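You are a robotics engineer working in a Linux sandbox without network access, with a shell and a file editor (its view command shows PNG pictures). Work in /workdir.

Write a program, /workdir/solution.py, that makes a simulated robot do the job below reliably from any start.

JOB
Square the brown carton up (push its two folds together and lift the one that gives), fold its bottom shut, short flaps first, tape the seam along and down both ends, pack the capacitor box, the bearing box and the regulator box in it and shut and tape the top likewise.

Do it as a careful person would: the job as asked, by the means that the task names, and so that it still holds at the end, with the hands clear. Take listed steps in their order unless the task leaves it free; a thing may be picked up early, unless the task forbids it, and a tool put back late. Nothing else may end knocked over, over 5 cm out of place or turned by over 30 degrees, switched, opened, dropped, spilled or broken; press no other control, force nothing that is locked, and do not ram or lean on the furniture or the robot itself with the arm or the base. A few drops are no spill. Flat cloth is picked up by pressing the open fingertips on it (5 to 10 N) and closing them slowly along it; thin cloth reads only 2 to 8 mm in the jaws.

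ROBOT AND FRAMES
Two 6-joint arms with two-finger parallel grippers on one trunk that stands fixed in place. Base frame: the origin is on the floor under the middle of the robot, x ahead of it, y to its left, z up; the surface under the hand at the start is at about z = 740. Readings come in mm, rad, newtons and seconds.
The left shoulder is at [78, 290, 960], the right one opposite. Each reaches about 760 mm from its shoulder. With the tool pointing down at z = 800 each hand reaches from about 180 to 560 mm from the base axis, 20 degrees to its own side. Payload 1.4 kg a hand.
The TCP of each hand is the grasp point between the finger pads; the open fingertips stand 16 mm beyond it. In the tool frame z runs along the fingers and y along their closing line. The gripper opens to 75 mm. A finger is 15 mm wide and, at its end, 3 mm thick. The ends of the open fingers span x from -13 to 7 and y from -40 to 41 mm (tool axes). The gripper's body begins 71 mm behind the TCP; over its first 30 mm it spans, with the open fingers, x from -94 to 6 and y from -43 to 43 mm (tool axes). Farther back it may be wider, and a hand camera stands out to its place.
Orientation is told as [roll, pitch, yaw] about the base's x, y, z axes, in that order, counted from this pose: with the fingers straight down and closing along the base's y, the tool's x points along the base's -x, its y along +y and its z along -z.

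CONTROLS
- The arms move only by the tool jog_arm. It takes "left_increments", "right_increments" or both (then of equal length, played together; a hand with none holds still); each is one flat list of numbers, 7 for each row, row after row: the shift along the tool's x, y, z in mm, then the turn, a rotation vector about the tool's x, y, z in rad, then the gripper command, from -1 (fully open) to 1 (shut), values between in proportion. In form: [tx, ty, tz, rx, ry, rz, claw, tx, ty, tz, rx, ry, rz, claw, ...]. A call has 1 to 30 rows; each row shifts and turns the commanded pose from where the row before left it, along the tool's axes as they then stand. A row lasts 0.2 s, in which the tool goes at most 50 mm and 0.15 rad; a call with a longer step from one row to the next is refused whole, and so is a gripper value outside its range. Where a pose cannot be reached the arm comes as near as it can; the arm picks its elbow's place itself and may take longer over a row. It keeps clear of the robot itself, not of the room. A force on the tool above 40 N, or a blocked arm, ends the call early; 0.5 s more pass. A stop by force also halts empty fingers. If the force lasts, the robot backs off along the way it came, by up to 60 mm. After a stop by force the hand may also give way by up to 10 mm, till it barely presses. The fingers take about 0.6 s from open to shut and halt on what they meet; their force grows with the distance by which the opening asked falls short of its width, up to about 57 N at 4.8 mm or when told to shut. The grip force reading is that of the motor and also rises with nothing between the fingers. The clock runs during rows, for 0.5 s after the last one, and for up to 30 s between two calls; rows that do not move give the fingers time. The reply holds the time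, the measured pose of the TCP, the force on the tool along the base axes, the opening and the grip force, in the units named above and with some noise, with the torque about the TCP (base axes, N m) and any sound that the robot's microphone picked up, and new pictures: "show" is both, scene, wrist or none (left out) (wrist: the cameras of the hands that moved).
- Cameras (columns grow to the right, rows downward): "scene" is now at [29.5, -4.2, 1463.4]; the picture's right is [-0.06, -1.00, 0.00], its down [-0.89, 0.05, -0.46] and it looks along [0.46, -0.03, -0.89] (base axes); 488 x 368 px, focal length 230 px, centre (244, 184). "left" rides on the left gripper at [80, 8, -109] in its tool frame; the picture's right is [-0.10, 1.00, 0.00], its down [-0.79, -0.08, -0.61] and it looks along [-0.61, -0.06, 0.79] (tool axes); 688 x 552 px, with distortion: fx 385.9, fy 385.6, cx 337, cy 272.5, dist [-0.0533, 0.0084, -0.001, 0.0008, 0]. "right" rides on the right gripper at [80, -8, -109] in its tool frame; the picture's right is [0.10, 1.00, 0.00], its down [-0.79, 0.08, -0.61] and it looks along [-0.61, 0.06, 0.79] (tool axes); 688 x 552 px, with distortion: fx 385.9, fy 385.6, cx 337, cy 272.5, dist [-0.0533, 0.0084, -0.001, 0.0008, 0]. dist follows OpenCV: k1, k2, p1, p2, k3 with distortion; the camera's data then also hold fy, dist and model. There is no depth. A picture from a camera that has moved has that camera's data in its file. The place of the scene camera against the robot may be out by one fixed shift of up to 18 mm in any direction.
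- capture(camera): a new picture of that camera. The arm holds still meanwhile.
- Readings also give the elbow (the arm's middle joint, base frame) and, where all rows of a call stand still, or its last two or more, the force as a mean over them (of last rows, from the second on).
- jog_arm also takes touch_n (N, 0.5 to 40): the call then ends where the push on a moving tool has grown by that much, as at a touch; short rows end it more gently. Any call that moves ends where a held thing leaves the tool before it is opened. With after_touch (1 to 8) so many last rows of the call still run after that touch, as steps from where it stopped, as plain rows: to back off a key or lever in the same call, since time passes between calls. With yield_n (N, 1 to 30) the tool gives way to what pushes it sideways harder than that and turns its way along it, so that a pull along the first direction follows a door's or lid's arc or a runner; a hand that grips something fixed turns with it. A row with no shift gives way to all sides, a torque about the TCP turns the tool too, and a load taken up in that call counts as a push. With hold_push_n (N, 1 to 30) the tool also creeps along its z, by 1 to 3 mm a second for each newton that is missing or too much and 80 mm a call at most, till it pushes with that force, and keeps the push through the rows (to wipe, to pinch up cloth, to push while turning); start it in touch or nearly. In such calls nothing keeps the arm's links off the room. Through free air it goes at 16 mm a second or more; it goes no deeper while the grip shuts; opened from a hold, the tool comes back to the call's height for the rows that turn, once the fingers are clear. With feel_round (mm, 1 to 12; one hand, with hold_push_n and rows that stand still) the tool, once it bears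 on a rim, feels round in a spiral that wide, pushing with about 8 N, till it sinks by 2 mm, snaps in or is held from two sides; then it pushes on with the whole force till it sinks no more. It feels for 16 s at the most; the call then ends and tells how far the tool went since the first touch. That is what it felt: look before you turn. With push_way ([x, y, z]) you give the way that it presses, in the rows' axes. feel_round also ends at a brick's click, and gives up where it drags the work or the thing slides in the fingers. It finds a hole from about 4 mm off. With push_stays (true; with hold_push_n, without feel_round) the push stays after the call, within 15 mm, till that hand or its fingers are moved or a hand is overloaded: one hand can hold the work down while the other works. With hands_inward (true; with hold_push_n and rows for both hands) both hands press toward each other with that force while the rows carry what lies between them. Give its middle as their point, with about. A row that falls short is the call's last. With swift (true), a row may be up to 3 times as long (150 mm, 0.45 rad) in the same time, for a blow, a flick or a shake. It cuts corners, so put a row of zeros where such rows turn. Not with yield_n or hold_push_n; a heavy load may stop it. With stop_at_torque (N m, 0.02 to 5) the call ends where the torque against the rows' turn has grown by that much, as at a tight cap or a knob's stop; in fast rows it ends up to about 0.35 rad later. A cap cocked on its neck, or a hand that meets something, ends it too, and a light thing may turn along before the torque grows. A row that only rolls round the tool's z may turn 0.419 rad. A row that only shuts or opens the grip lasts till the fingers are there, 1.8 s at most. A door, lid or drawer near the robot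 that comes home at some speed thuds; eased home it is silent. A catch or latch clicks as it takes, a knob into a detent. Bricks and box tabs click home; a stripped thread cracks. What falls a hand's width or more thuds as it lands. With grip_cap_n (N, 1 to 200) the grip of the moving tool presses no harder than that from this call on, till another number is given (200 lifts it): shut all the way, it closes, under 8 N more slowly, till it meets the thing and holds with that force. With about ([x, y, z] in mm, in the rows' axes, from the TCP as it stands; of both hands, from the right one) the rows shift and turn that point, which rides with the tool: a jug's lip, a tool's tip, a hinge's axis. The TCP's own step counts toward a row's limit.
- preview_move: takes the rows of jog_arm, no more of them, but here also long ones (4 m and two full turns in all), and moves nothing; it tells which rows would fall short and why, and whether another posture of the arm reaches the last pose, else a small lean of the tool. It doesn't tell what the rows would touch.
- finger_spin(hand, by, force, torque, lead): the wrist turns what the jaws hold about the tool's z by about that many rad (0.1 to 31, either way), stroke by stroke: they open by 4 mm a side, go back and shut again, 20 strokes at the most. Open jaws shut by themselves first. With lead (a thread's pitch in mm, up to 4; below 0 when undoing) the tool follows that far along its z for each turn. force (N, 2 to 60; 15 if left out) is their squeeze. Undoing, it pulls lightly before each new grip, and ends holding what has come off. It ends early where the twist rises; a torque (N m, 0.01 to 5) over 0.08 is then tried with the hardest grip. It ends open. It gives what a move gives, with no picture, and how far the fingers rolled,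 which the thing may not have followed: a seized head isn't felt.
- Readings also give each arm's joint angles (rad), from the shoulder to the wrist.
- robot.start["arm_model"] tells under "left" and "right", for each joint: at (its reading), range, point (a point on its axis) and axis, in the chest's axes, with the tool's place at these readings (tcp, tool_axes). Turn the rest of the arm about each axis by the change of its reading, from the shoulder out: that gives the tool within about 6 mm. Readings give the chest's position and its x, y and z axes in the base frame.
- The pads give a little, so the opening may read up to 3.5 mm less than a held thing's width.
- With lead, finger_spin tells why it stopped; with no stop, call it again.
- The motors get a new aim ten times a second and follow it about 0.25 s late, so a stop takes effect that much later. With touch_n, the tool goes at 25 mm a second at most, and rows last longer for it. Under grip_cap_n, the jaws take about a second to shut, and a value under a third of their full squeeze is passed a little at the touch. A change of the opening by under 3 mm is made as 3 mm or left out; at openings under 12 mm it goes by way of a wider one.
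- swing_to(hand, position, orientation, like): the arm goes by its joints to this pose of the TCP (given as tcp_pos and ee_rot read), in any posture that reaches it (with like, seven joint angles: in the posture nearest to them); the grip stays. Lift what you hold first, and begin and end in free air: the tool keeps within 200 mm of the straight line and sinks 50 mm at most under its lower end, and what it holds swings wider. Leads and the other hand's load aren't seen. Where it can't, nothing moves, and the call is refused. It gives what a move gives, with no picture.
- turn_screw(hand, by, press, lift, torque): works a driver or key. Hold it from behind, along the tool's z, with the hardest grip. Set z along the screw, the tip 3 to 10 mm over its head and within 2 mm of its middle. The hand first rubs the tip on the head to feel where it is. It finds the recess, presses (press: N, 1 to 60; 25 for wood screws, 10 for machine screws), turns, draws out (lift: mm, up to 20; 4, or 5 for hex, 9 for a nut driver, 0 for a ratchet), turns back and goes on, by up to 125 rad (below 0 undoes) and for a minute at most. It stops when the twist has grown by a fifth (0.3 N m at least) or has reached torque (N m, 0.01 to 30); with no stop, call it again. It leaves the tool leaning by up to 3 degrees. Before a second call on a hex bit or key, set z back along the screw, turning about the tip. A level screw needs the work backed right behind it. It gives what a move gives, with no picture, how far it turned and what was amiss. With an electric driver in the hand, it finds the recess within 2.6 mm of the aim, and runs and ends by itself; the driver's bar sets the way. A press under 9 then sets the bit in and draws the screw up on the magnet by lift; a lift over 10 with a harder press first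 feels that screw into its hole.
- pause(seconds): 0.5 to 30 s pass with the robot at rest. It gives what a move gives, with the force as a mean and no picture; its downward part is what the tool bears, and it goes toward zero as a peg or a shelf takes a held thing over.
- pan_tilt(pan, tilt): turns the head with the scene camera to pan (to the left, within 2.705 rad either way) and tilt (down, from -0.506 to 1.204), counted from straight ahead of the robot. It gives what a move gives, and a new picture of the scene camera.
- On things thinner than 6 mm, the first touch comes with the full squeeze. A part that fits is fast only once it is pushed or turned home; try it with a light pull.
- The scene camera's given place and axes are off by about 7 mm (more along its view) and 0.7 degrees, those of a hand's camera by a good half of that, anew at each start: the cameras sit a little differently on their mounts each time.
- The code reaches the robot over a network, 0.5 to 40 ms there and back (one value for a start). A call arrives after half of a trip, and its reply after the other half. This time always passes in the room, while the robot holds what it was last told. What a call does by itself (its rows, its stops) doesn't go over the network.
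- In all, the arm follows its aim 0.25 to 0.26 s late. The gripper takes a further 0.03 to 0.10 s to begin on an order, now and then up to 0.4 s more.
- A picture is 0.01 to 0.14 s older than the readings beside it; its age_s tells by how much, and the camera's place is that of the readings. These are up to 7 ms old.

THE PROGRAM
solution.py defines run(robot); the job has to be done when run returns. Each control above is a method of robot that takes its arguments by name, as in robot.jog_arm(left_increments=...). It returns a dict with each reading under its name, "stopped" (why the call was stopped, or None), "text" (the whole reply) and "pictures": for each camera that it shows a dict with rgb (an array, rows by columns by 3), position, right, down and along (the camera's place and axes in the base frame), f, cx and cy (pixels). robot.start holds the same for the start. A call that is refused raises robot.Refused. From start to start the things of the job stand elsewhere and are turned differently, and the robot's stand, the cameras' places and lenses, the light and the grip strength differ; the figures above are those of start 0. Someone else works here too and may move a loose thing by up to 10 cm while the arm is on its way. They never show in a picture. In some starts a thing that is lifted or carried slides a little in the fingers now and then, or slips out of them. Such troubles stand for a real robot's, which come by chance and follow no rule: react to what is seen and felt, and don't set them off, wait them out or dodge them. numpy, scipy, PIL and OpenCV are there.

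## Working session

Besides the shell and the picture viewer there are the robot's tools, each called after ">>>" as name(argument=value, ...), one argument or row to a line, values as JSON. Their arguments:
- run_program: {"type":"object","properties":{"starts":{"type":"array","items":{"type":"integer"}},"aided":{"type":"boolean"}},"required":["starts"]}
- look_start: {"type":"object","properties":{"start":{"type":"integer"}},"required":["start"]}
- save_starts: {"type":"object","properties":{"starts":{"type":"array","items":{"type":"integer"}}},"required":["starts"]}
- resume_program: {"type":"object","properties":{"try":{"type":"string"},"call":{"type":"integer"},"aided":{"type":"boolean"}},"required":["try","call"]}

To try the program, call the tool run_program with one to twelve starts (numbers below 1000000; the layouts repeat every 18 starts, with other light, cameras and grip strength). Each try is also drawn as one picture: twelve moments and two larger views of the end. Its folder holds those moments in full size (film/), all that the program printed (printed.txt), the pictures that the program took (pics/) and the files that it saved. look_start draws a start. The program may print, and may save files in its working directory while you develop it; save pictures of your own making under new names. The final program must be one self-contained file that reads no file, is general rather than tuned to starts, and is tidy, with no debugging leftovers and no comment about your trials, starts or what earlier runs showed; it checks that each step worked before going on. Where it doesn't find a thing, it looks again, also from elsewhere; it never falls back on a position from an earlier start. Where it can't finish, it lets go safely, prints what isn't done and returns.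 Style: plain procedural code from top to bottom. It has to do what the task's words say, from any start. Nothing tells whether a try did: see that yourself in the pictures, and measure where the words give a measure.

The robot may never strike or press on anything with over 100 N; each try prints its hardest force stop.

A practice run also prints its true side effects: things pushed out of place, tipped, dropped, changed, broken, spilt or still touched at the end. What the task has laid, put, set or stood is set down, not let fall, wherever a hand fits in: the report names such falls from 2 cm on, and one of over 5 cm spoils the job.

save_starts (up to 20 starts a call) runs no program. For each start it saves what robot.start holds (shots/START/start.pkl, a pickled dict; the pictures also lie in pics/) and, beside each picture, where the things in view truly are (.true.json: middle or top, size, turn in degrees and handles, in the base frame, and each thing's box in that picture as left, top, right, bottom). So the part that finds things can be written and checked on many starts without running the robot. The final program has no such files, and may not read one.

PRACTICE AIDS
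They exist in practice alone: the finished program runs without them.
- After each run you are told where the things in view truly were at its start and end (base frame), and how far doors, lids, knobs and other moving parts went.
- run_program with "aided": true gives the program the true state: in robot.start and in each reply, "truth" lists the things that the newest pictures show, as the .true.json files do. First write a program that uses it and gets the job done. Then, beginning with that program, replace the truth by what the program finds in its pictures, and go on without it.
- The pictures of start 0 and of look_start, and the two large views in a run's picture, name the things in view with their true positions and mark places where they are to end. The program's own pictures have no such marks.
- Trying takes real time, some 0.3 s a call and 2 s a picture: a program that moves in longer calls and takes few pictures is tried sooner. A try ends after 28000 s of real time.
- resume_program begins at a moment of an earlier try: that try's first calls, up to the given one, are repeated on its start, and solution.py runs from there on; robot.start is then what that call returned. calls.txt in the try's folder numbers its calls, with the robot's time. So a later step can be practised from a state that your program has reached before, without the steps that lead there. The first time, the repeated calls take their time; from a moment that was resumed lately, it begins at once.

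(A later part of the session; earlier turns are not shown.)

```bash
cd /workdir/src; ../s 089 | grep -v "snap, rip'\]" | cut -c1-200; python3 /tmp/st.py 89 | cut -c5- | sed 's/corner *- *//'
```

```text
#### 089_start54
 275 tape [32 32 32 31 32 32 32 32 32 31 48 28 27] [407 -258]
 297 tape [0 -1 -2 -3 -1 -2 -1 -1 -2 0 22 10 10] [436 -75]
 ## 359 ['the left forearm leant on something, up to 5 N']
 529 tape [33 31 30 31 31 30 32 31 31 31 31 25 23] [410 -254]
 543 == put the tape gun back t=819 real=1568 | w=87 tl=91 [428 -71 792] yaw -89
 553 == end t=834 real=1583 | w=87 tl=91 [428 -71 792] yaw -89
#### 089_start62
 v regulator box 16 f386 [-14 7 -0] (70, 50, 45)
 16 !! the regulator box was moved | w=2 [522 -267 746] yaw -103
 274 tape [31 32 31 31 33 32 32 31 30 30 50 34 23] [388 -261]
 296 tape [1 0 -1 -2 -1 -1 -0 -1 -1 -0 4 7 0] [450 -83]
 ## 522 ['heard: snap, rip, snap']
 530 tape [32 30 31 30 31 30 30 30 30 30 32 21 20] [396 -269]
 544 == put the tape gun back t=811 real=1463
 554 == end t=828 real=1486
#### 089_start63
 227 tape [31 31 31 31 31 31 31 30 30 30 37 29 24] [410 -254]
 249 tape [1 -1 -1 -1 -1 -2 -0 -1 -1 -0 0 0 3] [447 -70]
 ## 311 ['the left forearm leant on something, up to 8 N']
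 347 !! the regulator box finds no room in the carton | w=89 [369 -7 792] yaw -87 cap [0 -28 -57] 0/3 reg [4 -24 7] 0/3 bea [-1 -34 55] 0/0
 ## 523 ['heard: snap, rip, snap']
 530 tape [31 29 30 30 29 30 30 30 29 29 30 26 23] [412 -261]
 544 == put the tape gun back t=815 real=1504 | w=89 tl=97 [438 -71 792] yaw -90
 554 == end t=831 real=1525 | w=89 tl=97 [438 -71 792] yaw -90
#### 089_start64
 230 tape [32 32 31 30 30 31 30 30 31 29 43 31 28] [427 -262]
 252 tape [0 -1 -1 -3 -2 -2 0 -0 -1 -1 -3 8 6] [449 -78]
 ## 314 ['the left forearm leant on something, up to 5 N']
 ## 498 ['heard: snap, rip, snap']
 506 tape [31 29 28 30 29 29 30 30 30 30 28 25 26] [414 -266]
 520 == put the tape gun back t=797 real=1521 | w=87 tl=90 [433 -77 792] yaw -89
 530 == end t=812 real=1539 | w=87 tl=90 [433 -77 792] yaw -89
#### 089_start65
 v bearing box 25 f386 [12 -19 2] (50, 40, 28)
 27 !! the bearing box was missed | w=2 [343 -218 746] yaw -88
 v bearing box 39 f386 [19 -9 3] (50, 40, 28)
 41 !! the bearing box was missed | w=2 [343 -218 746] yaw -88
 v bearing box 53 f386 [20 -10 4] (50, 40, 28)
 55 !! the bearing box was missed | w=2 [343 -218 746] yaw -88
require:319 < take_hold:297 < take_box:741 < clear_work_place:787 < attempt:1552 RuntimeError('the bearing box was missed')
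 55 failed | w=2 [343 -218 746] yaw -88
#### 089_start66
 266 tape [31 32 32 31 31 31 31 30 30 29 38 29 29] [409 -279]
 288 tape [1 -1 -1 -1 -0 -1 0 -0 -1 -0 -3 3 -0] [447 -81]
 523 tape [32 31 31 31 30 31 31 30 29 30 29 21 22] [406 -268]
 537 == put the tape gun back t=805 real=1483
 547 == end t=819 real=1501 | w=88 [438 -80 792] yaw -92
54 229 lat far   7/ -2 35:   7/  3 -52:   8/  7 -68:  13/  8 -102:    -    wall [-12, -11, -2, 0, -1, 4, 3] snap []
54 485 lat far   9/  0 35:   7/  3 -52:  10/  9 -68:  17/ 14 -102:  -2/ -5 wall [-6, 0, 4, 3] snap [520]
62 227 lat far   5/  6 35:   2/  6 -52:   3/ 10 -68:  11/  9 -102:    -    wall [4, 1, 6, 6] snap []
62 484 lat far   3/ -1 35:   2/  4 -52:   4/  9 -68:  13/  9 -102:    -    wall [-10, -9, -4, -2] snap [486, 487, 488, 521]
63 184 lat far   4/  5 35:   0/  3 -52:  -3/ -1 -68:   6/ -4 -102:    -    wall [-9, -6, -3, -2] snap []
63 483 lat far   0/ -2 35:  -2/ -1 -52:  -3/ -1 -68:   8/ -3 -102:    -    wall [-12, -9, -5, -4] snap [489, 522]
64 185 lat far   4/ -1 35:   2/ -1 -52:   2/  5 -68:  12/ 10 -102:    -    wall [-11, -9, 1, 8, 8] snap []
64 461 lat far   2/ -1 35:   3/  3 -52:   2/  6 -68:  11/  9 -102:    -    wall [-2, -1, 2, 4] snap [466, 497]
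66 216 lat far   4/  0 35:   4/ -0 -52:   7/  4 -68:   8/  8 -102:    -    wall [0, 5, 8, 10, 15] snap []
66 474 lat far   2/ -2 35:   1/ -2 -52:   5/  0 -68:   8/  8 -102:    -    wall [-1, -4, 5, 6] snap [479]
```

```bash
cd /workdir; ls; wc -l src/*.py; ./l 089.65 | head -80
```

```text
__pycache__
dev
kin0.py
l
pics
runs
s
shots
solution.py
src
start0
tab.py
  319 src/a_base.py
  359 src/b_look.py
  889 src/c_job.py
  189 src/devwrap.py
   80 src/dry.py
   10 src/util.py
   39 src/vt.py
 1885 total
#### 089_start65
 0 == find the things t=0 real=0 | w=2 [343 -218 746] yaw -88
 13 == clear the work place t=13 real=13 | w=2 [343 -218 747] yaw -88
 19 held regulator box [2 0 1]
 v bearing box 25 f386 [12 -19 2] (50, 40, 28)
 27 !! the bearing box was missed | w=2 [343 -218 746] yaw -88
 v bearing box 39 f386 [19 -9 3] (50, 40, 28)
 41 !! the bearing box was missed | w=2 [343 -218 746] yaw -88
 v bearing box 53 f386 [20 -10 4] (50, 40, 28)
 55 !! the bearing box was missed | w=2 [343 -218 746] yaw -88
require:319 < take_hold:297 < take_box:741 < clear_work_place:787 < attempt:1552 RuntimeError('the bearing box was missed')
 55 failed | w=2 [343 -218 746] yaw -88
```

```bash
cd /workdir/src; cat a_base.py
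```

```text
"""Squares up a flat carton, shuts and tapes its bottom, packs three boxes and shuts and tapes its top.

Lengths are in mm, forces in N, moments in N m. A hand's pose is (fingertip position, tool axes).
"""
import itertools
import re
from functools import partial

import cv2
import numpy as np
from scipy.optimize import least_squares, minimize
from scipy.spatial.transform import Rotation

X, Y, Z = np.eye(3)
rad = np.radians
TABLE = 740.0

SIDE = {"left": 1.0, "right": -1.0}
DOWN = np.diag([-1.0, 1.0, -1.0])
AHEAD = np.array([[0.0, 0, 1], [0, 1, 0], [-1, 0, 0]])
TIP = 16 * Z
JOINT_LOW = np.array([-2.583, -1.535, 0.035, -1.535, 0.035, -2.059])
JOINT_HIGH = np.array([3.019, 2.059, 3.054, 1.535, 3.106, 2.059])
JOINT_STIFFNESS = np.array([80.0, 80, 80, 10, 10, 10])
TRUNK = 870 * Z, 0, (316, 820, 23)
SHOULDER_PLATE = np.array([(165, 415, 882), (165, -415, 882), (-100, -415, 882), (-100, 415, 882)])

LENGTH, WIDTH, HEIGHT, FLAP, BOARD = 220.0, 150.0, 100.6, 76.8, 3.5
SHUT = dict.fromkeys(("near", "far", "left", "right"), 90.0)
KEPT_FOLD, LOCKING_FOLD = 0.52, 65.0
BOXES = {"capacitor box": (75, 36, 36), "regulator box": (70, 50, 45), "bearing box": (50, 40, 28)}
BOX_GRIP = 10
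STOCK_EDGE = 262.0
HOLD_BACK, PUSH_RADIUS = 45.0, 62.0
WORK_PLACE = np.array([365, -20, TABLE])
TURNING_SITE = {"at": np.array([435, -70, TABLE]), "yaw": rad(-90)}
FAR_CREASE_SITE = {"at": np.array([420, -190, TABLE]), "yaw": rad(-83)}
TAPE_SITE = {"at": np.array([404, -260, TABLE]), "yaw": rad(-55)}
PACK_YAW = rad(-72)

GUN_HALF, GUN_WEIGHT = 29.0, 5.5
GUN_REST = np.array([385, -540, TABLE + GUN_HALF]), rad(30)
GUN_ROLLING_SITE = np.array([420, -500, TABLE + GUN_HALF]), rad(-29)
ROLLER, GUN_BALANCE = np.array([141.5, -50.5, 0]), np.array([10.0, -10, -3])
GUN_HANDLE, GUN_HUB = np.array([-88.0, -17, 0]), np.array([33, 7.5, 0])
GUN_LIES = Rotation.from_euler("zx", ((0, 0), (6.4, 90), (0, 180), (-21, -90), (49, -90)), degrees=True).as_matrix()
GUN_GRASP = np.array([-42.0, -17, -20]), Rotation.from_euler("xy", (180, -20), degrees=True).as_matrix()

# Hue, its spread and the least saturation, with the table taken as white.
COLOURS = {"card": (31, 11, 0.22), "tape": (29, 10, 0.54), "red": (2, 14, 0.42), "capacitor box": (50, 11, 0.36),
           "bearing box": (218, 25, 0.28), "regulator box": (137, 35, 0.2)}

state = {}


# ---------------------------------------------------------------- geometry

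def vec(*values):
    return np.array(values, float)


def unit(v):
    return v / np.linalg.norm(v)


def turn(rotation_vector):
    return cv2.Rodrigues(np.asarray(rotation_vector, float))[0]


def turn_between(a, b):
    return Rotation.from_matrix(a.T @ b).as_rotvec()


def blend(a, b, degrees):
    """Direction a, turned toward the direction b that is square to it."""
    return a * np.cos(rad(degrees)) + b * np.sin(rad(degrees))


def axes(z, x):
    z = unit(z)
    x = unit(x - z * (z @ x))
    return np.column_stack([x, np.cross(z, x), z])


def shifted(pose, shift):
    return pose[0] + shift, pose[1]


def heading(R):
    return np.arctan2(R[1, 0], R[0, 0])


def wrapped(angle, period=2 * np.pi):
    return (angle + period / 2) % period - period / 2


# ---------------------------------------------------------------- the arms

def arm_chain(hand, q):
    """Place and axes of each link from the shoulder out, and last those of the fingertip."""
    side = SIDE[hand]
    turns = (-side * q[0] * Z, q[1] * Y, (q[2] - np.pi / 2) * Y, q[3] * Y,
             side * (q[4] - np.pi / 2) * Z, -side * q[5] * X)
    links = ((20, 0, 0), (0, 0, 264), (245, 0, 60), (74, 0, 0), (0, 0, 0), (182.3, 0, -44))
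    p, R, chain = vec(60, 300 * side, 960), np.eye(3), []
    for joint, link in zip(turns, links):
        R = R @ turn(joint)
        chain.append((p, R))
        p = p + R @ link
    return chain + [(p, R @ AHEAD)]


def solve_arm(hand, pose):
    """Joint angles for a pose, and how far they are inside their ranges (below 0: out of reach)."""
    side = SIDE[hand]
    wrist = pose[0] - pose[1] @ (44, 0, 182.3) - (60, 300 * side, 960)
    azimuth = np.arctan2(wrist[1], wrist[0])
    M = turn(-azimuth * Z) @ pose[1] @ AHEAD.T
    yaw = np.arcsin(np.clip(M[1, 0], -1, 1))
    pitch = np.arctan2(-M[2, 0], M[0, 0])
    roll = np.arctan2(-M[1, 2], M[1, 1])
    out = np.hypot(wrist[0], wrist[1]) - 20 - 74 * np.cos(pitch)
    up = wrist[2] + 74 * np.sin(pitch)
    upper, fore, span = 264.0, np.hypot(245, 60), np.hypot(out, up)
    bend = np.arccos(np.clip((span ** 2 - upper ** 2 - fore ** 2) / (2 * upper * fore), -1, 1))
    shoulder = np.arctan2(out, up) - np.arctan2(fore * np.sin(bend), upper + fore * np.cos(bend))
    elbow = bend + np.arctan2(60, 245)
    q = vec(-side * azimuth, shoulder, elbow, pitch - shoulder - elbow + np.pi / 2,
            np.pi / 2 + side * yaw, -side * roll)
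    return q, min((q - JOINT_LOW).min(), (JOINT_HIGH - q).min(), (upper + fore - span) / 100)


def reachable(hand, pose, margin=0.08):
    return solve_arm(hand, pose)[1] > margin and clearance(hand_spheres(hand, pose, 75), *TRUNK) > 150 * margin


def leaned_into_reach(hand, pose, force=0 * Z):
    """The pose with the tool leaned outward, or inward, as little as lets the hand exert the force there."""
    across = unit(np.cross(pose[0] - (60, 300 * SIDE[hand], 0), Z))
    for margin, degrees in itertools.product((0.12, 0.02), sorted(range(-60, 61, 2), key=abs)):
        leaned = pose[0], turn(rad(degrees) * across) @ pose[1]
        if reachable(hand, leaned, margin) and solve_arm(hand, loaded(hand, leaned, force))[1] > margin - 0.08:
            return leaned
    raise RuntimeError(f"the {hand} hand cannot reach {pose[0].round()}")


def within_ranges(hand, pose):
    """The pose, or the nearest one to it where a joint would just pass its end."""
    q, margin = solve_arm(hand, pose)
    require(margin > -0.2, f"the {hand} hand cannot reach {pose[0].round()}")
    return pose if margin > 0.01 else arm_chain(hand, np.clip(q, JOINT_LOW + 0.01, JOINT_HIGH - 0.01))[-1]


def loaded(hand, pose, force, at=None, moment=(0, 0, 0)):
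    """The aim at which the soft joints hold the pose while exerting a force and a moment."""
    q = solve_arm(hand, pose)[0]
    at = pose[0] if at is None else at
    side = SIDE[hand]
    torques = [(R @ axis) @ (np.cross(at - p, force) / 1000 + moment)
               for (p, R), axis in zip(arm_chain(hand, q), (-side * Z, Y, Y, Y, side * Z, -side * X))]
    return arm_chain(hand, q + torques / JOINT_STIFFNESS)[-1]


def hand_spheres(hand, pose, opening):
    """Rows of x, y, z and radius that fill the fingers, the gripper's body and its camera."""
    y = 8 * SIDE[hand]
    parts = [np.linspace((-44, 0, -182, 31), (-44, 0, -121, 31), 3),
             np.linspace((0, y, -131, 7), (75, y, -131, 7), 7), [(86, y, -133, 17)]]
    parts += [np.linspace((-79, row, -102, 16), (-9, row, -102, 16), 4) for row in (-28, 0, 28)]
    for finger, t in itertools.product((-1, 1), np.linspace(0, 1, 9)):
        r = 2 + 11 * t
        rest = finger * (opening / 2 + r), -2 - 75 * t, r
        parts.append(np.linspace((7 - r - 15 * t, *rest), (r - 13 - 65 * t, *rest), 4))
    spheres = np.vstack(parts)
    return np.c_[pose[0] + spheres[:, :3] @ pose[1].T, spheres[:, 3]]


def arm_spheres(hand, q, opening):
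    _, (shoulder, _), (elbow, fore), (pitch, link), (wrist, _), _, pose = arm_chain(hand, q)
    knee = elbow + fore @ (50, 0, 58)
    links = ((shoulder, elbow, 42, 7), (elbow, knee, 50, 3), (knee, pitch, 38, 7),
             (pitch, wrist, 33, 3), (wrist, wrist + 60 * link[:, 2], 33, 3))
    return np.vstack([np.linspace((*a, r), (*b, r), n) for a, b, r, n in links]
                     + [hand_spheres(hand, pose, opening)])


def clearance(spheres, place, yaw, size):
    """The least distance of the spheres from a block that stands at a place."""
    local = (spheres[:, :3] - place - size[2] / 2 * Z) @ turn(yaw * Z)
    return (np.linalg.norm(np.maximum(np.abs(local) - np.divide(size, 2), 0), axis=1) - spheres[:, 3]).min()


# ---------------------------------------------------------------- moving

def ask(control, **arguments):
    try:
        reply = getattr(state["robot"], control)(**arguments)
    except state["robot"].Refused as refusal:
        raise RuntimeError(f"a call was refused ({refusal})") from refusal
    state["reading"].update({name: value for name, value in reply.items() if name != "pictures"})
    return reply


def pose_of(hand):
    reading = state["reading"]
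    R = Rotation.from_euler("xyz", reading[hand + "_ee_rot"]).as_matrix() @ DOWN
    return reading[hand + "_tcp_pos"] + R @ TIP, R


def gap_of(hand):
    return state["reading"][hand + "_finger_gap"]


def cut_into_rows(paths, step, spin):
    """For each hand the pose at the end of each row; the hands pass their n-th poses together."""
    rows = {hand: [state["aim"][hand]] for hand in paths}
    for i in range(max(map(len, paths.values()))):
        legs = {}
        for hand, path in paths.items():
            (p, R), goal = rows[hand][-1], within_ranges(hand, path[min(i, len(path) - 1)])
            legs[hand] = p, R, goal[0] - p, turn_between(R, goal[1])
        count = 1 + int(max(max(np.linalg.norm(way) / step, np.linalg.norm(twist) / spin)
                            for _, _, way, twist in legs.values()))
        for hand, (p, R, way, twist) in legs.items():
            rows[hand] += [(p + way * t, R @ turn(twist * t)) for t in np.arange(1, count + 1) / count]
    return {hand: [within_ranges(hand, pose) for pose in poses[1:]] for hand, poses in rows.items()}


def increments(hand, poses):
    numbers = []
    for (p, R), (to, Q) in zip([state["aim"][hand]] + poses, poses):
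        numbers += [*R.T @ (to - Q @ TIP - p + R @ TIP), *turn_between(R, Q), 1 - state["opening"][hand] / 37.5]
    return [float(number) for number in numbers]


def move(paths, step=45.0, spin=0.145, opening=None, **options):
    """Takes each named hand through its list of poses. Returns what was heard on the way."""
    if opening is not None:
        state["opening"].update(dict.fromkeys(paths, opening))
        state["holding"] -= set(paths)
    rows = cut_into_rows(paths, step, spin)
    heard = ""
    while any(rows.values()):
        reply = ask("jog_arm", **{hand + "_increments": increments(hand, rows[hand][:30]) for hand in rows}, **options)
        heard += " ".join(line for line in reply["text"].split("\n") if "heard" in line)
        stopped, short = reply["stopped"], "out of reach" in reply["text"]
        done = int(re.search(r"row (\d+)", stopped or reply["text"])[1]) if stopped or short else 30
        for hand in rows:
            state["aim"][hand] = pose_of(hand) if stopped else rows[hand][:done][-1]
        state["astray"].update(SIDE if stopped or short else ())
        require(not short or "short by 0.0 mm" in reply["text"], "a move fell short")
        require(not stopped or "left the tool" in stopped, f"a move was stopped ({stopped})")
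        lost = {hand for hand in state["holding"] if gap_of(hand) < 1}
        state["holding"] -= lost
        require(lost.isdisjoint(rows), "what was held slipped out of the fingers")
        rows = cut_into_rows({hand: poses[done - bool(stopped):] for hand, poses in rows.items()}, step, spin)
    return heard


def restore_aim(hand):
    """A move that falls short leaves the robot's commanded pose off the program's aim; this sets it there again."""
    if hand in state["astray"]:
        tip, R = state["aim"][hand]
        ask("swing_to", hand=hand, position=(tip - R @ TIP).tolist(),
            orientation=Rotation.from_matrix(R @ DOWN).as_euler("xyz").tolist())
        state["astray"].remove(hand)


def route(hand, *goals):
    """Poses through free air from the present aim by way of the goals, with all joints turning evenly."""
    path, q = [], solve_arm(hand, state["aim"][hand])[0]
    for goal in goals:
        end = solve_arm(hand, within_ranges(hand, goal))[0]
        probe = [arm_chain(hand, angles)[-1] for angles in np.linspace(q, end, 9)]
        count = 1 + int(8 * max(max(np.linalg.norm(b[0] - a[0]) / 43, np.linalg.norm(turn_between(a[1], b[1])) / 0.139)
                                for a, b in zip(probe, probe[1:])))
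        path += [arm_chain(hand, angles)[-1] for angles in np.linspace(q, end, count + 1)[1:]]
        q = end
    return path


def settle(hand, pose, tolerance=2.5):
    """Makes up for the joints' friction until the hand reads the pose, or something is in its way."""
    limit = 20
    while tolerance < np.linalg.norm(pose[0] - pose_of(hand)[0]) < limit:
        error = pose[0] - pose_of(hand)[0]
        move({hand: [shifted(state["aim"][hand], error)]})
        limit = 0.8 * np.linalg.norm(error)


def grip(hand, opening, **options):
    move({hand: [state["aim"][hand]]}, opening=opening, **options)
    return gap_of(hand)


def take_hold(hand, thing, width, force=200):
    require(abs(grip(hand, 0, grip_cap_n=force) - width) < min(0.75 * width, 8), f"the {thing} was missed")
    state["holding"].add(hand)


def raised(hand, azimuth, reach):
    swing = turn(rad(azimuth) * Z)
    return leaned_into_reach(hand, (vec(60, 300 * SIDE[hand], 1000) + reach * swing @ X, swing @ turn(-0.3 * Y) @ DOWN))


def aside(hand):
    """A pose beside the work, out of the head camera's way."""
    return raised(hand, 20 if hand == "left" else -55, 275)


def step_aside(*hands):
    move({hand: route(hand, aside(hand)) for hand in hands})
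    for hand in hands:
        restore_aim(hand)


def require(condition, failure):
    if not condition:
        raise RuntimeError(failure)
```

```bash
cd /workdir/src; cat b_look.py
```

```text
# ---------------------------------------------------------------- pictures

def view_of(camera, picture):
    """A picture without distortion or colour cast, its camera's corrected pose, and what the arms hide in it."""
    zoom = 2 if camera == "scene" else 1
    K = vec((picture["f"], 0, picture["cx"]), (0, picture.get("fy", picture["f"]), picture["cy"]), Z)
    rgb = cv2.undistort(picture["rgb"], K, vec(*picture.get("dist", [0] * 5)))
    rgb = cv2.GaussianBlur(cv2.resize(rgb.astype(np.float32), None, fx=zoom, fy=zoom), (0, 0), 0.8)
    shift, twist = state["mounts"].get(camera, np.zeros((2, 3)))
    R = np.column_stack([picture["right"], picture["down"], picture["along"]])
    view = {"place": picture["position"] + R @ shift, "axes": R @ turn(twist), "f": zoom * K[0, 0],
            "centre": zoom * (K[:2, 2] + 0.5) - 0.5, "hidden": np.zeros(rgb.shape[:2], np.uint8), "evidence": {}}
    for hand in SIDE:
        spheres = arm_spheres(hand, solve_arm(hand, pose_of(hand))[0], gap_of(hand))
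        depths = (spheres[:, :3] - view["place"]) @ view["axes"][:, 2]
        for spot, radius, depth in zip(project(view, spheres[:, :3]), spheres[:, 3] + 4 * zoom, depths):
            if depth > radius + 45:
                cv2.circle(view["hidden"], spot.astype(int), int(view["f"] * radius / depth), 1, -1)
    cv2.fillConvexPoly(view["hidden"], project(view, SHOULDER_PLATE).astype(np.int32), int(camera == "scene"))
    if camera not in state["white"]:
        seen = sample(view, rgb, state["bare table"])[sample(view, view["hidden"], state["bare table"]) == 0]
        require(len(seen) > 8, f"the {camera} camera does not see the table")
        for _ in range(2):
            seen = seen[np.argsort(np.ptp(seen / np.median(seen, axis=0), axis=1))[:len(seen) * 2 // 3]]
        state["white"][camera] = np.median(seen, axis=0)
    view["rgb"] = rgb / state["white"][camera]
    view["hsv"] = cv2.cvtColor(view["rgb"], cv2.COLOR_RGB2HSV)
    return view


def look(camera, swing=0.0):
    if camera == "scene" and swing != state["head"]:
        ask("pan_tilt", pan=swing - 0.15, tilt=1.0)
        state["head"] = swing
    return view_of(camera, ask("capture", camera=camera)["pictures"][camera])


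def project(view, points):
    local = (points - view["place"]) @ view["axes"]
    return view["centre"] + view["f"] * local[..., :2] / np.maximum(local[..., 2:], 20)


def point_at(view, pixel, height):
    ray = view["axes"] @ (*(pixel - view["centre"]) / view["f"], 1)
    return view["place"] + ray * (height - view["place"][2]) / min(ray[2], -0.01)


def sample(view, image, points):
    columns, rows = project(view, points).round().astype(int).T
    inside = (columns >= 0) & (rows >= 0) & (columns < image.shape[1]) & (rows < image.shape[0])
    return image[rows[inside], columns[inside]]


def likeness(view, colour):
    """How well each pixel matches a colour, from 0 to 1."""
    hue, saturation, value = cv2.split(view["hsv"])
    middle, spread, least = COLOURS[colour]
    return (np.clip((spread - abs(wrapped(hue - middle, 360))) / 6 + 0.5, 0, 1)
            * np.clip((saturation - least) / 0.14 + 0.5, 0, 1) * (value > 0.12))


def evidence(view, colour):
    """For each pixel: 1 for the colour, -1 for background, and near 0 for what may be in front of it."""
    if colour not in view["evidence"]:
        match = likeness(view, colour)
        _, saturation, value = cv2.split(view["hsv"])
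        against = np.where(view["hidden"] | (value < 0.2), 0.05, np.where(saturation > 0.33, 0.5, 1))
        view["evidence"][colour] = (match - (1 - match) * against).astype(np.float32)
    return view["evidence"][colour]


def agreement(view, shape):
    """Draws a shape, a list of convex parts as (colour, corners) from back to front: evidence for it, and its area."""
    outlines = [project(view, corners) for _, corners in shape]
    spots, size = np.vstack(outlines), view["hidden"].shape[::-1]
    low, high = (np.clip(limit, 0, size).astype(int) for limit in (spots.min(0), spots.max(0) + 2))
    if (high <= low).any():
        return 0.0, 1
    canvas = np.zeros((high - low)[::-1], np.uint8)
    colours = [None] + list({colour for colour, _ in shape if colour})
    for (colour, _), outline in zip(shape, outlines):
        cv2.fillConvexPoly(canvas, cv2.convexHull((16 * (outline - low)).astype(np.int32)), colours.index(colour), shift=4)
    window = np.s_[low[1]:high[1], low[0]:high[0]]
    return (sum(float(np.sum(evidence(view, colour)[window], where=canvas == i)) for i, colour in enumerate(colours) if colour),
            1 + cv2.countNonZero(canvas))


def fit(view, shape_of, guess, steps, stiffness=0.0):
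    """Adjusts the numbers of a shape until it covers its colours: numbers, evidence, and evidence per pixel."""
    area = agreement(view, shape_of(vec(*guess)))[1]

    def cost(change):
        return np.sum(stiffness * change ** 2) - agreement(view, shape_of(guess + change * steps))[0] / area

    change = np.zeros(len(steps))
    for size in (1, -0.5, 0.25):
        simplex = change + size * np.eye(len(steps) + 1, len(steps), -1)
        change = minimize(cost, change, method="Nelder-Mead",
                          options={"initial_simplex": simplex, "xatol": 0.04, "fatol": 1, "maxfev": 60 * len(steps)}).x
    numbers = guess + change * steps
    total, area = agreement(view, shape_of(numbers))
    return numbers, total, total / area


def best_fit(view, kinds, steps, stiffness=0.0):
    """Fits each (label, shape function, guesses) from its best guesses: the winner's label, numbers and evidence per pixel."""
    fits = [(label, *fit(view, shape_of, guess, steps, stiffness)) for label, shape_of, guesses in kinds
            for guess in sorted(guesses, key=lambda guess: -agreement(view, shape_of(vec(*guess)))[0])[:2]]
    label, numbers, _, share = max(fits, key=lambda result: result[2], default=(None, None, 0, 0))
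    return label, numbers, share


def displacement(view, shape, pivot):
    """The small shift and turn about a pivot that bring a shape onto its picture, and the evidence per pixel."""
    def moved(numbers):
        return [(colour, pivot + numbers[:3] + (corners - pivot) @ turn(numbers[3:]).T) for colour, corners in shape]

    numbers, _, share = fit(view, moved, np.zeros(6), (7, 7, 7, 0.1, 0.1, 0.1), 0.006)
    return numbers[:3], turn(numbers[3:]), share


def inside_table(place):
    """How far a place is from the table's edge; below 0 it is off the table."""
    return cv2.pointPolygonTest(state["table"], (float(place[0]), float(place[1])), True)


def patches(view, colour, height, least):
    """Places over the table where at least so many square mm of a colour show, largest first."""
    mask = cv2.morphologyEx((likeness(view, colour) > 0.5).astype(np.uint8), cv2.MORPH_CLOSE, np.ones((5, 5)))
    _, _, stats, middles = cv2.connectedComponentsWithStats(mask)
    places = []
    for i in 1 + np.argsort(-stats[1:, cv2.CC_STAT_AREA]):
        place = point_at(view, middles[i], height)
        area = stats[i, cv2.CC_STAT_AREA] * ((place - view["place"]) @ view["axes"][:, 2] / view["f"]) ** 2
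        if area > least and inside_table(place) > (-120 if colour == "red" else 0):
            places.append(place)
    return places[:3]


# ---------------------------------------------------------------- shapes of the things

def prism(outline, low, high):
    return vec(*[(x, y, z) for x, y in outline for z in (low, high)])


def disc(x, y, radius):
    return [(x + radius * np.cos(angle), y + radius * np.sin(angle)) for angle in np.arange(20) * np.pi / 10]


def box_shape(name, size, numbers):
    x, y, yaw, floor = numbers
    corners = prism(itertools.product((-size[0] / 2, size[0] / 2), (-size[1] / 2, size[1] / 2)), 0, size[2])
    return [(name, corners @ turn(yaw * Z).T + (x, y, floor))]


def fingertip_shape(pose, numbers):
    outlines = {"unchanged": ((-16, 6), (16, 6), (18, -42), (-52, -42)), "changed": ((-9, -4), (6, -4), (8, -42), (-39, -42))}
    return [(colour, pose[0] + (outline + numbers) @ pose[1][:, ::2].T) for colour, outline in outlines.items()]


def carton_shape(carton, numbers):
    x, y, yaw, skew = numbers
    along, across, _ = turn(yaw * Z).T
    lying = carton["stance"] == "lying"
    up, side = (-across, Z) if lying else (Z, across)
    slant, normal = np.cos(skew) * along + np.sin(skew) * side, np.sin(skew) * along - np.cos(skew) * side
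    length, width = (LENGTH / 2 + BOARD * np.sin(skew)) * along, (WIDTH / 2 + BOARD * np.sin(skew)) * slant
    depth = (HEIGHT + (BOARD / 2 if carton["floor"] else FLAP)) * up
    rim = vec(x, y, TABLE) + (width + HEIGHT / 2 * up + 2 * BOARD * np.cos(skew) ** 2 * Z if lying else depth)
    shape = [("card", rim - depth + vec(length + width, length - width, width - length, -length - width))] * carton["floor"]
    for name, hinge, half, inward in (("near", rim - width, length, side), ("far", rim + width, length, -side),
                                      ("left", rim - length, width, normal), ("right", rim + length, width, -normal)):
        for reach in (-depth, FLAP * blend(up, inward, carton["flaps"][name])):
            shape.append(("card", hinge + vec(half, -half, reach + half, reach - half)))
    return shape


def known_carton():
    carton = state["carton"]
    return carton_shape(carton, (*carton["at"][:2], carton["yaw"], carton["skew"]))


# Colour, corners, and a point that ranks the part from back to front.
GUN_PARTS = (("red", prism(itertools.product((-154, -29), (-28, -6)), -10, 20), (-93, -17, 0)),
             ("tape", prism(disc(33, 7.5, 55), -20, 26), (33, 7.5, 0)),
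             ("tape", prism(disc(141.5, -50.5, 12) + [(45, -47)], -22, 24), (110, -50, 0)),
             ("red", prism(disc(33, 7.5, 37), 26, 29), (0, 0, 2000)),
             ("red", prism(disc(33, 7.5, 37), -21, -20), (0, 0, -2000)),
             (None, prism([(-45, 20), (-45, -30), (140, -62), (152, -48), (132, -24), (45, 20)], -29, -27), (0, 0, -3000)))


def gun_shape(view, place, G):
    sight = G.T @ (place - view["place"])
    return [(colour, place + corners @ G.T) for colour, corners, _ in sorted(GUN_PARTS, key=lambda part: -sight @ part[2])]


def resting_gun(lie, numbers):
    """Place and axes of the gun when it touches the table."""
    x, y, yaw = numbers
    return vec(x, y, TABLE - min((corners @ lie[2]).min() for _, corners, _ in GUN_PARTS)), turn(yaw * Z) @ lie


def resting_gun_shape(view, lie, numbers):
    return gun_shape(view, *resting_gun(lie, numbers))


# ---------------------------------------------------------------- finding the things

def find_table(view):
    grid = vec(*itertools.product(range(170, 720, 10), range(-900, 600, 10), [TABLE]))
    columns, rows = project(view, grid).astype(np.float32).T.reshape(2, 55, -1)
    _, saturation, value = cv2.split(view["hsv"])
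    grey = (saturation < 0.13) & (abs(value - 0.95) < 0.3) & (view["hidden"] == 0)
    bare = cv2.morphologyEx(cv2.remap(grey.astype(np.uint8), columns, rows, cv2.INTER_NEAREST), cv2.MORPH_OPEN, np.ones((3, 3)))
    _, labels, stats, _ = cv2.connectedComponentsWithStats(bare)
    state["bare table"] = grid[((stats[labels, cv2.CC_STAT_AREA] > 400) & (labels > 0)).ravel()]
    require(len(state["bare table"]), "the table is not to be seen")
    state["table"] = cv2.convexHull(state["bare table"][:, :2].astype(np.float32))


def calibrate_head_camera(before):
    """Shows the shut fingers to the head camera and corrects its pose till it sees them where they are read."""
    tips, pixels, doubts = [], [], []
    for stations in (((470, 190, -50), (470, -400, 30)), ((400, 20, -75), (400, -110, 70))):
        paths = {}
        for hand, (x, y, azimuth) in zip(SIDE, stations):
            tip, pointing = vec(x, y, TABLE + 130), blend(blend(X, Y, azimuth), -Z, 10)
            paths[hand] = route(hand, (tip, axes(pointing, SIDE[hand] * np.cross(tip - before["place"], pointing))))
        move(paths, opening=0)
        view = look("scene")
        change = np.clip(10 * abs(np.log((view["rgb"] + 0.05) / (before["rgb"] + 0.05))).max(2) - 3, -1, 1)
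        view["evidence"].update(changed=change, unchanged=-change)
        for pose, doubt in zip(map(pose_of, SIDE), (2.2, 4.0)):
            guesses = itertools.product(range(-32, 33, 8), repeat=2)
            _, shift, share = best_fit(view, [(None, partial(fingertip_shape, pose), guesses)], (4, 4))
            if share > 0.6:
                doubts.append([doubt])
                tips.append(pose[0])
                pixels.append(project(view, pose[0] + pose[1][:, ::2] @ shift))
    require(len(tips) > 1, "the head camera does not see the fingers")
    spread = vec([9], [0.008])

    def misfit(numbers):
        shift, twist = spread * numbers.reshape(2, 3)
        view = dict(before, place=before["place"] + before["axes"] @ shift, axes=before["axes"] @ turn(twist))
        return np.r_[((project(view, vec(*tips)) - pixels) / doubts).ravel(), numbers]

    state["mounts"]["scene"] = spread * least_squares(misfit, np.zeros(6), loss="soft_l1").x.reshape(2, 3)


def more_and_more_views(hand):
    """From the head, then with the free hands aside and the head turned, then from a hand held over the table."""
    yield look("scene")
    step_aside(*set(SIDE) - state["holding"])
    for swing in (0, 0.4, -0.4):
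        yield look("scene", swing)
    for azimuth in (0, -30, -55, 40):
        move({hand: route(hand, raised(hand, SIDE[hand] * azimuth, 420))}, opening=75)
        yield look(hand)
    step_aside(hand)


def search(thing, find, hand="left"):
    for view in more_and_more_views(hand):
        found = find(view)
        if found:
            return found
    raise RuntimeError(f"the {thing} is not to be seen")


def box_in(view, name, floor=TABLE):
    """Place, direction and size of a box. One that has fallen may lie on any of its sides."""
    a, b, c = BOXES[name]
    sizes = [(a, b, c)] + [(a, c, b), (b, c, a)] * (name in state["handled"])
    guesses = [(*place[:2], yaw, floor) for place in patches(view, name, floor + c / 2, 500) for yaw in rad(np.arange(0, 180, 20))]
    size, numbers, share = best_fit(view, [(size, partial(box_shape, name, size), guesses) for size in sizes],
                                    (6, 6, 0.2, 4), (0, 0, 0, 0.004))
    return (vec(*numbers[:2], floor), numbers[2], size) if share > 0.45 else None


def carton_in(view, **changes):
    """The carton's place, direction and skew."""
    carton, kinds = dict(state["carton"], **changes), []
    for skew in {carton["skew"], max(carton["skew"], rad(70))}:
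        middle = np.vstack([corners for _, corners in carton_shape(carton, (0, 0, 0, skew))]).mean(0)
        guesses = [(*(place - turn(yaw * Z) @ middle)[:2], yaw, skew) for place in patches(view, "card", middle[2], 12000)
                   for yaw in carton["yaw"] + rad(np.arange(-45, 46, 15))]
        if "at" in carton:
            guesses.append((*carton["at"][:2], carton["yaw"], skew))
        kinds.append((None, partial(carton_shape, carton), guesses))
    _, numbers, share = best_fit(view, kinds, (12, 12, 0.08, 0.1), (0, 0, 0, 0.001))
    return dict(at=vec(*numbers[:2], TABLE), yaw=numbers[2], skew=numbers[3]) if share > 0.3 else None


def gun_in(view):
    """Place and axes of the gun, on whichever side it rests. The tape on the carton does not count."""
    for _, corners in known_carton():
        cv2.fillConvexPoly(evidence(view, "tape"), cv2.convexHull(project(view, corners).astype(np.int32)), -0.1)
    kinds = []
    for lie in GUN_LIES:
        handle = resting_gun(lie, (0, 0, 0))[0] + lie @ GUN_HANDLE
        guesses = [(*(place - turn(yaw * Z) @ handle)[:2], yaw) for place in patches(view, "red", handle[2], 900)
                   for yaw in rad(np.arange(-180, 180, 10))]
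        kinds.append((lie, partial(resting_gun_shape, view, lie), guesses))
    lie, numbers, share = best_fit(view, kinds, (8, 8, 0.1))
    return resting_gun(lie, numbers) if share > 0.14 else None


def look_at_carton():
    state["carton"].update(search("carton", carton_in))


def confirm_carton():
    """With the hands close by, makes sure that the carton is still where it was seen."""
    seen = carton_in(look("scene"))
    require(seen and np.linalg.norm(seen["at"] - state["carton"]["at"]) < 16, "the carton was moved")


def offset_in(view, hand, thing, shape, limit):
    """The shift and the turn about the fingertips by which the camera of a hand sees a thing off its expected place."""
    shift, twist, share = displacement(view, shape, pose_of(hand)[0])
    note("offset", thing, hand, shift.round(), np.degrees(turn_between(np.eye(3), twist)).round(), share)
    require(share > (0.2 if hand in state["holding"] else 0.4) and np.linalg.norm(shift) < limit, f"the {thing} was moved")
    return shift, twist


def carton_offset(hand):
    return offset_in(look(hand), hand, "carton", known_carton(), 35)


def locate_boxes():
    view = look("scene")
    state["boxes"] = {name: box_in(view, name) or search(name, partial(box_in, name=name))
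                      for name in BOXES if name not in state["packed"]}


def locate_gun():
    state["gun"] = search("tape gun", gun_in, "right")


def gun_offset():
    view = look("right")
    return offset_in(view, "right", "tape gun", gun_shape(view, *state["gun"]), 28)[0]


def survey():
    step_aside("left", "right")
    calibrate_head_camera(look("scene"))
    step_aside("left", "right")
    find_table(look("scene"))

    # A camera's first picture sets its white, so it has to show the bare table.
    for hand in SIDE:
        look(hand)
    look_at_carton()
    locate_gun()
    state["gun home"] = state["gun"][0], heading(state["gun"][1])
```

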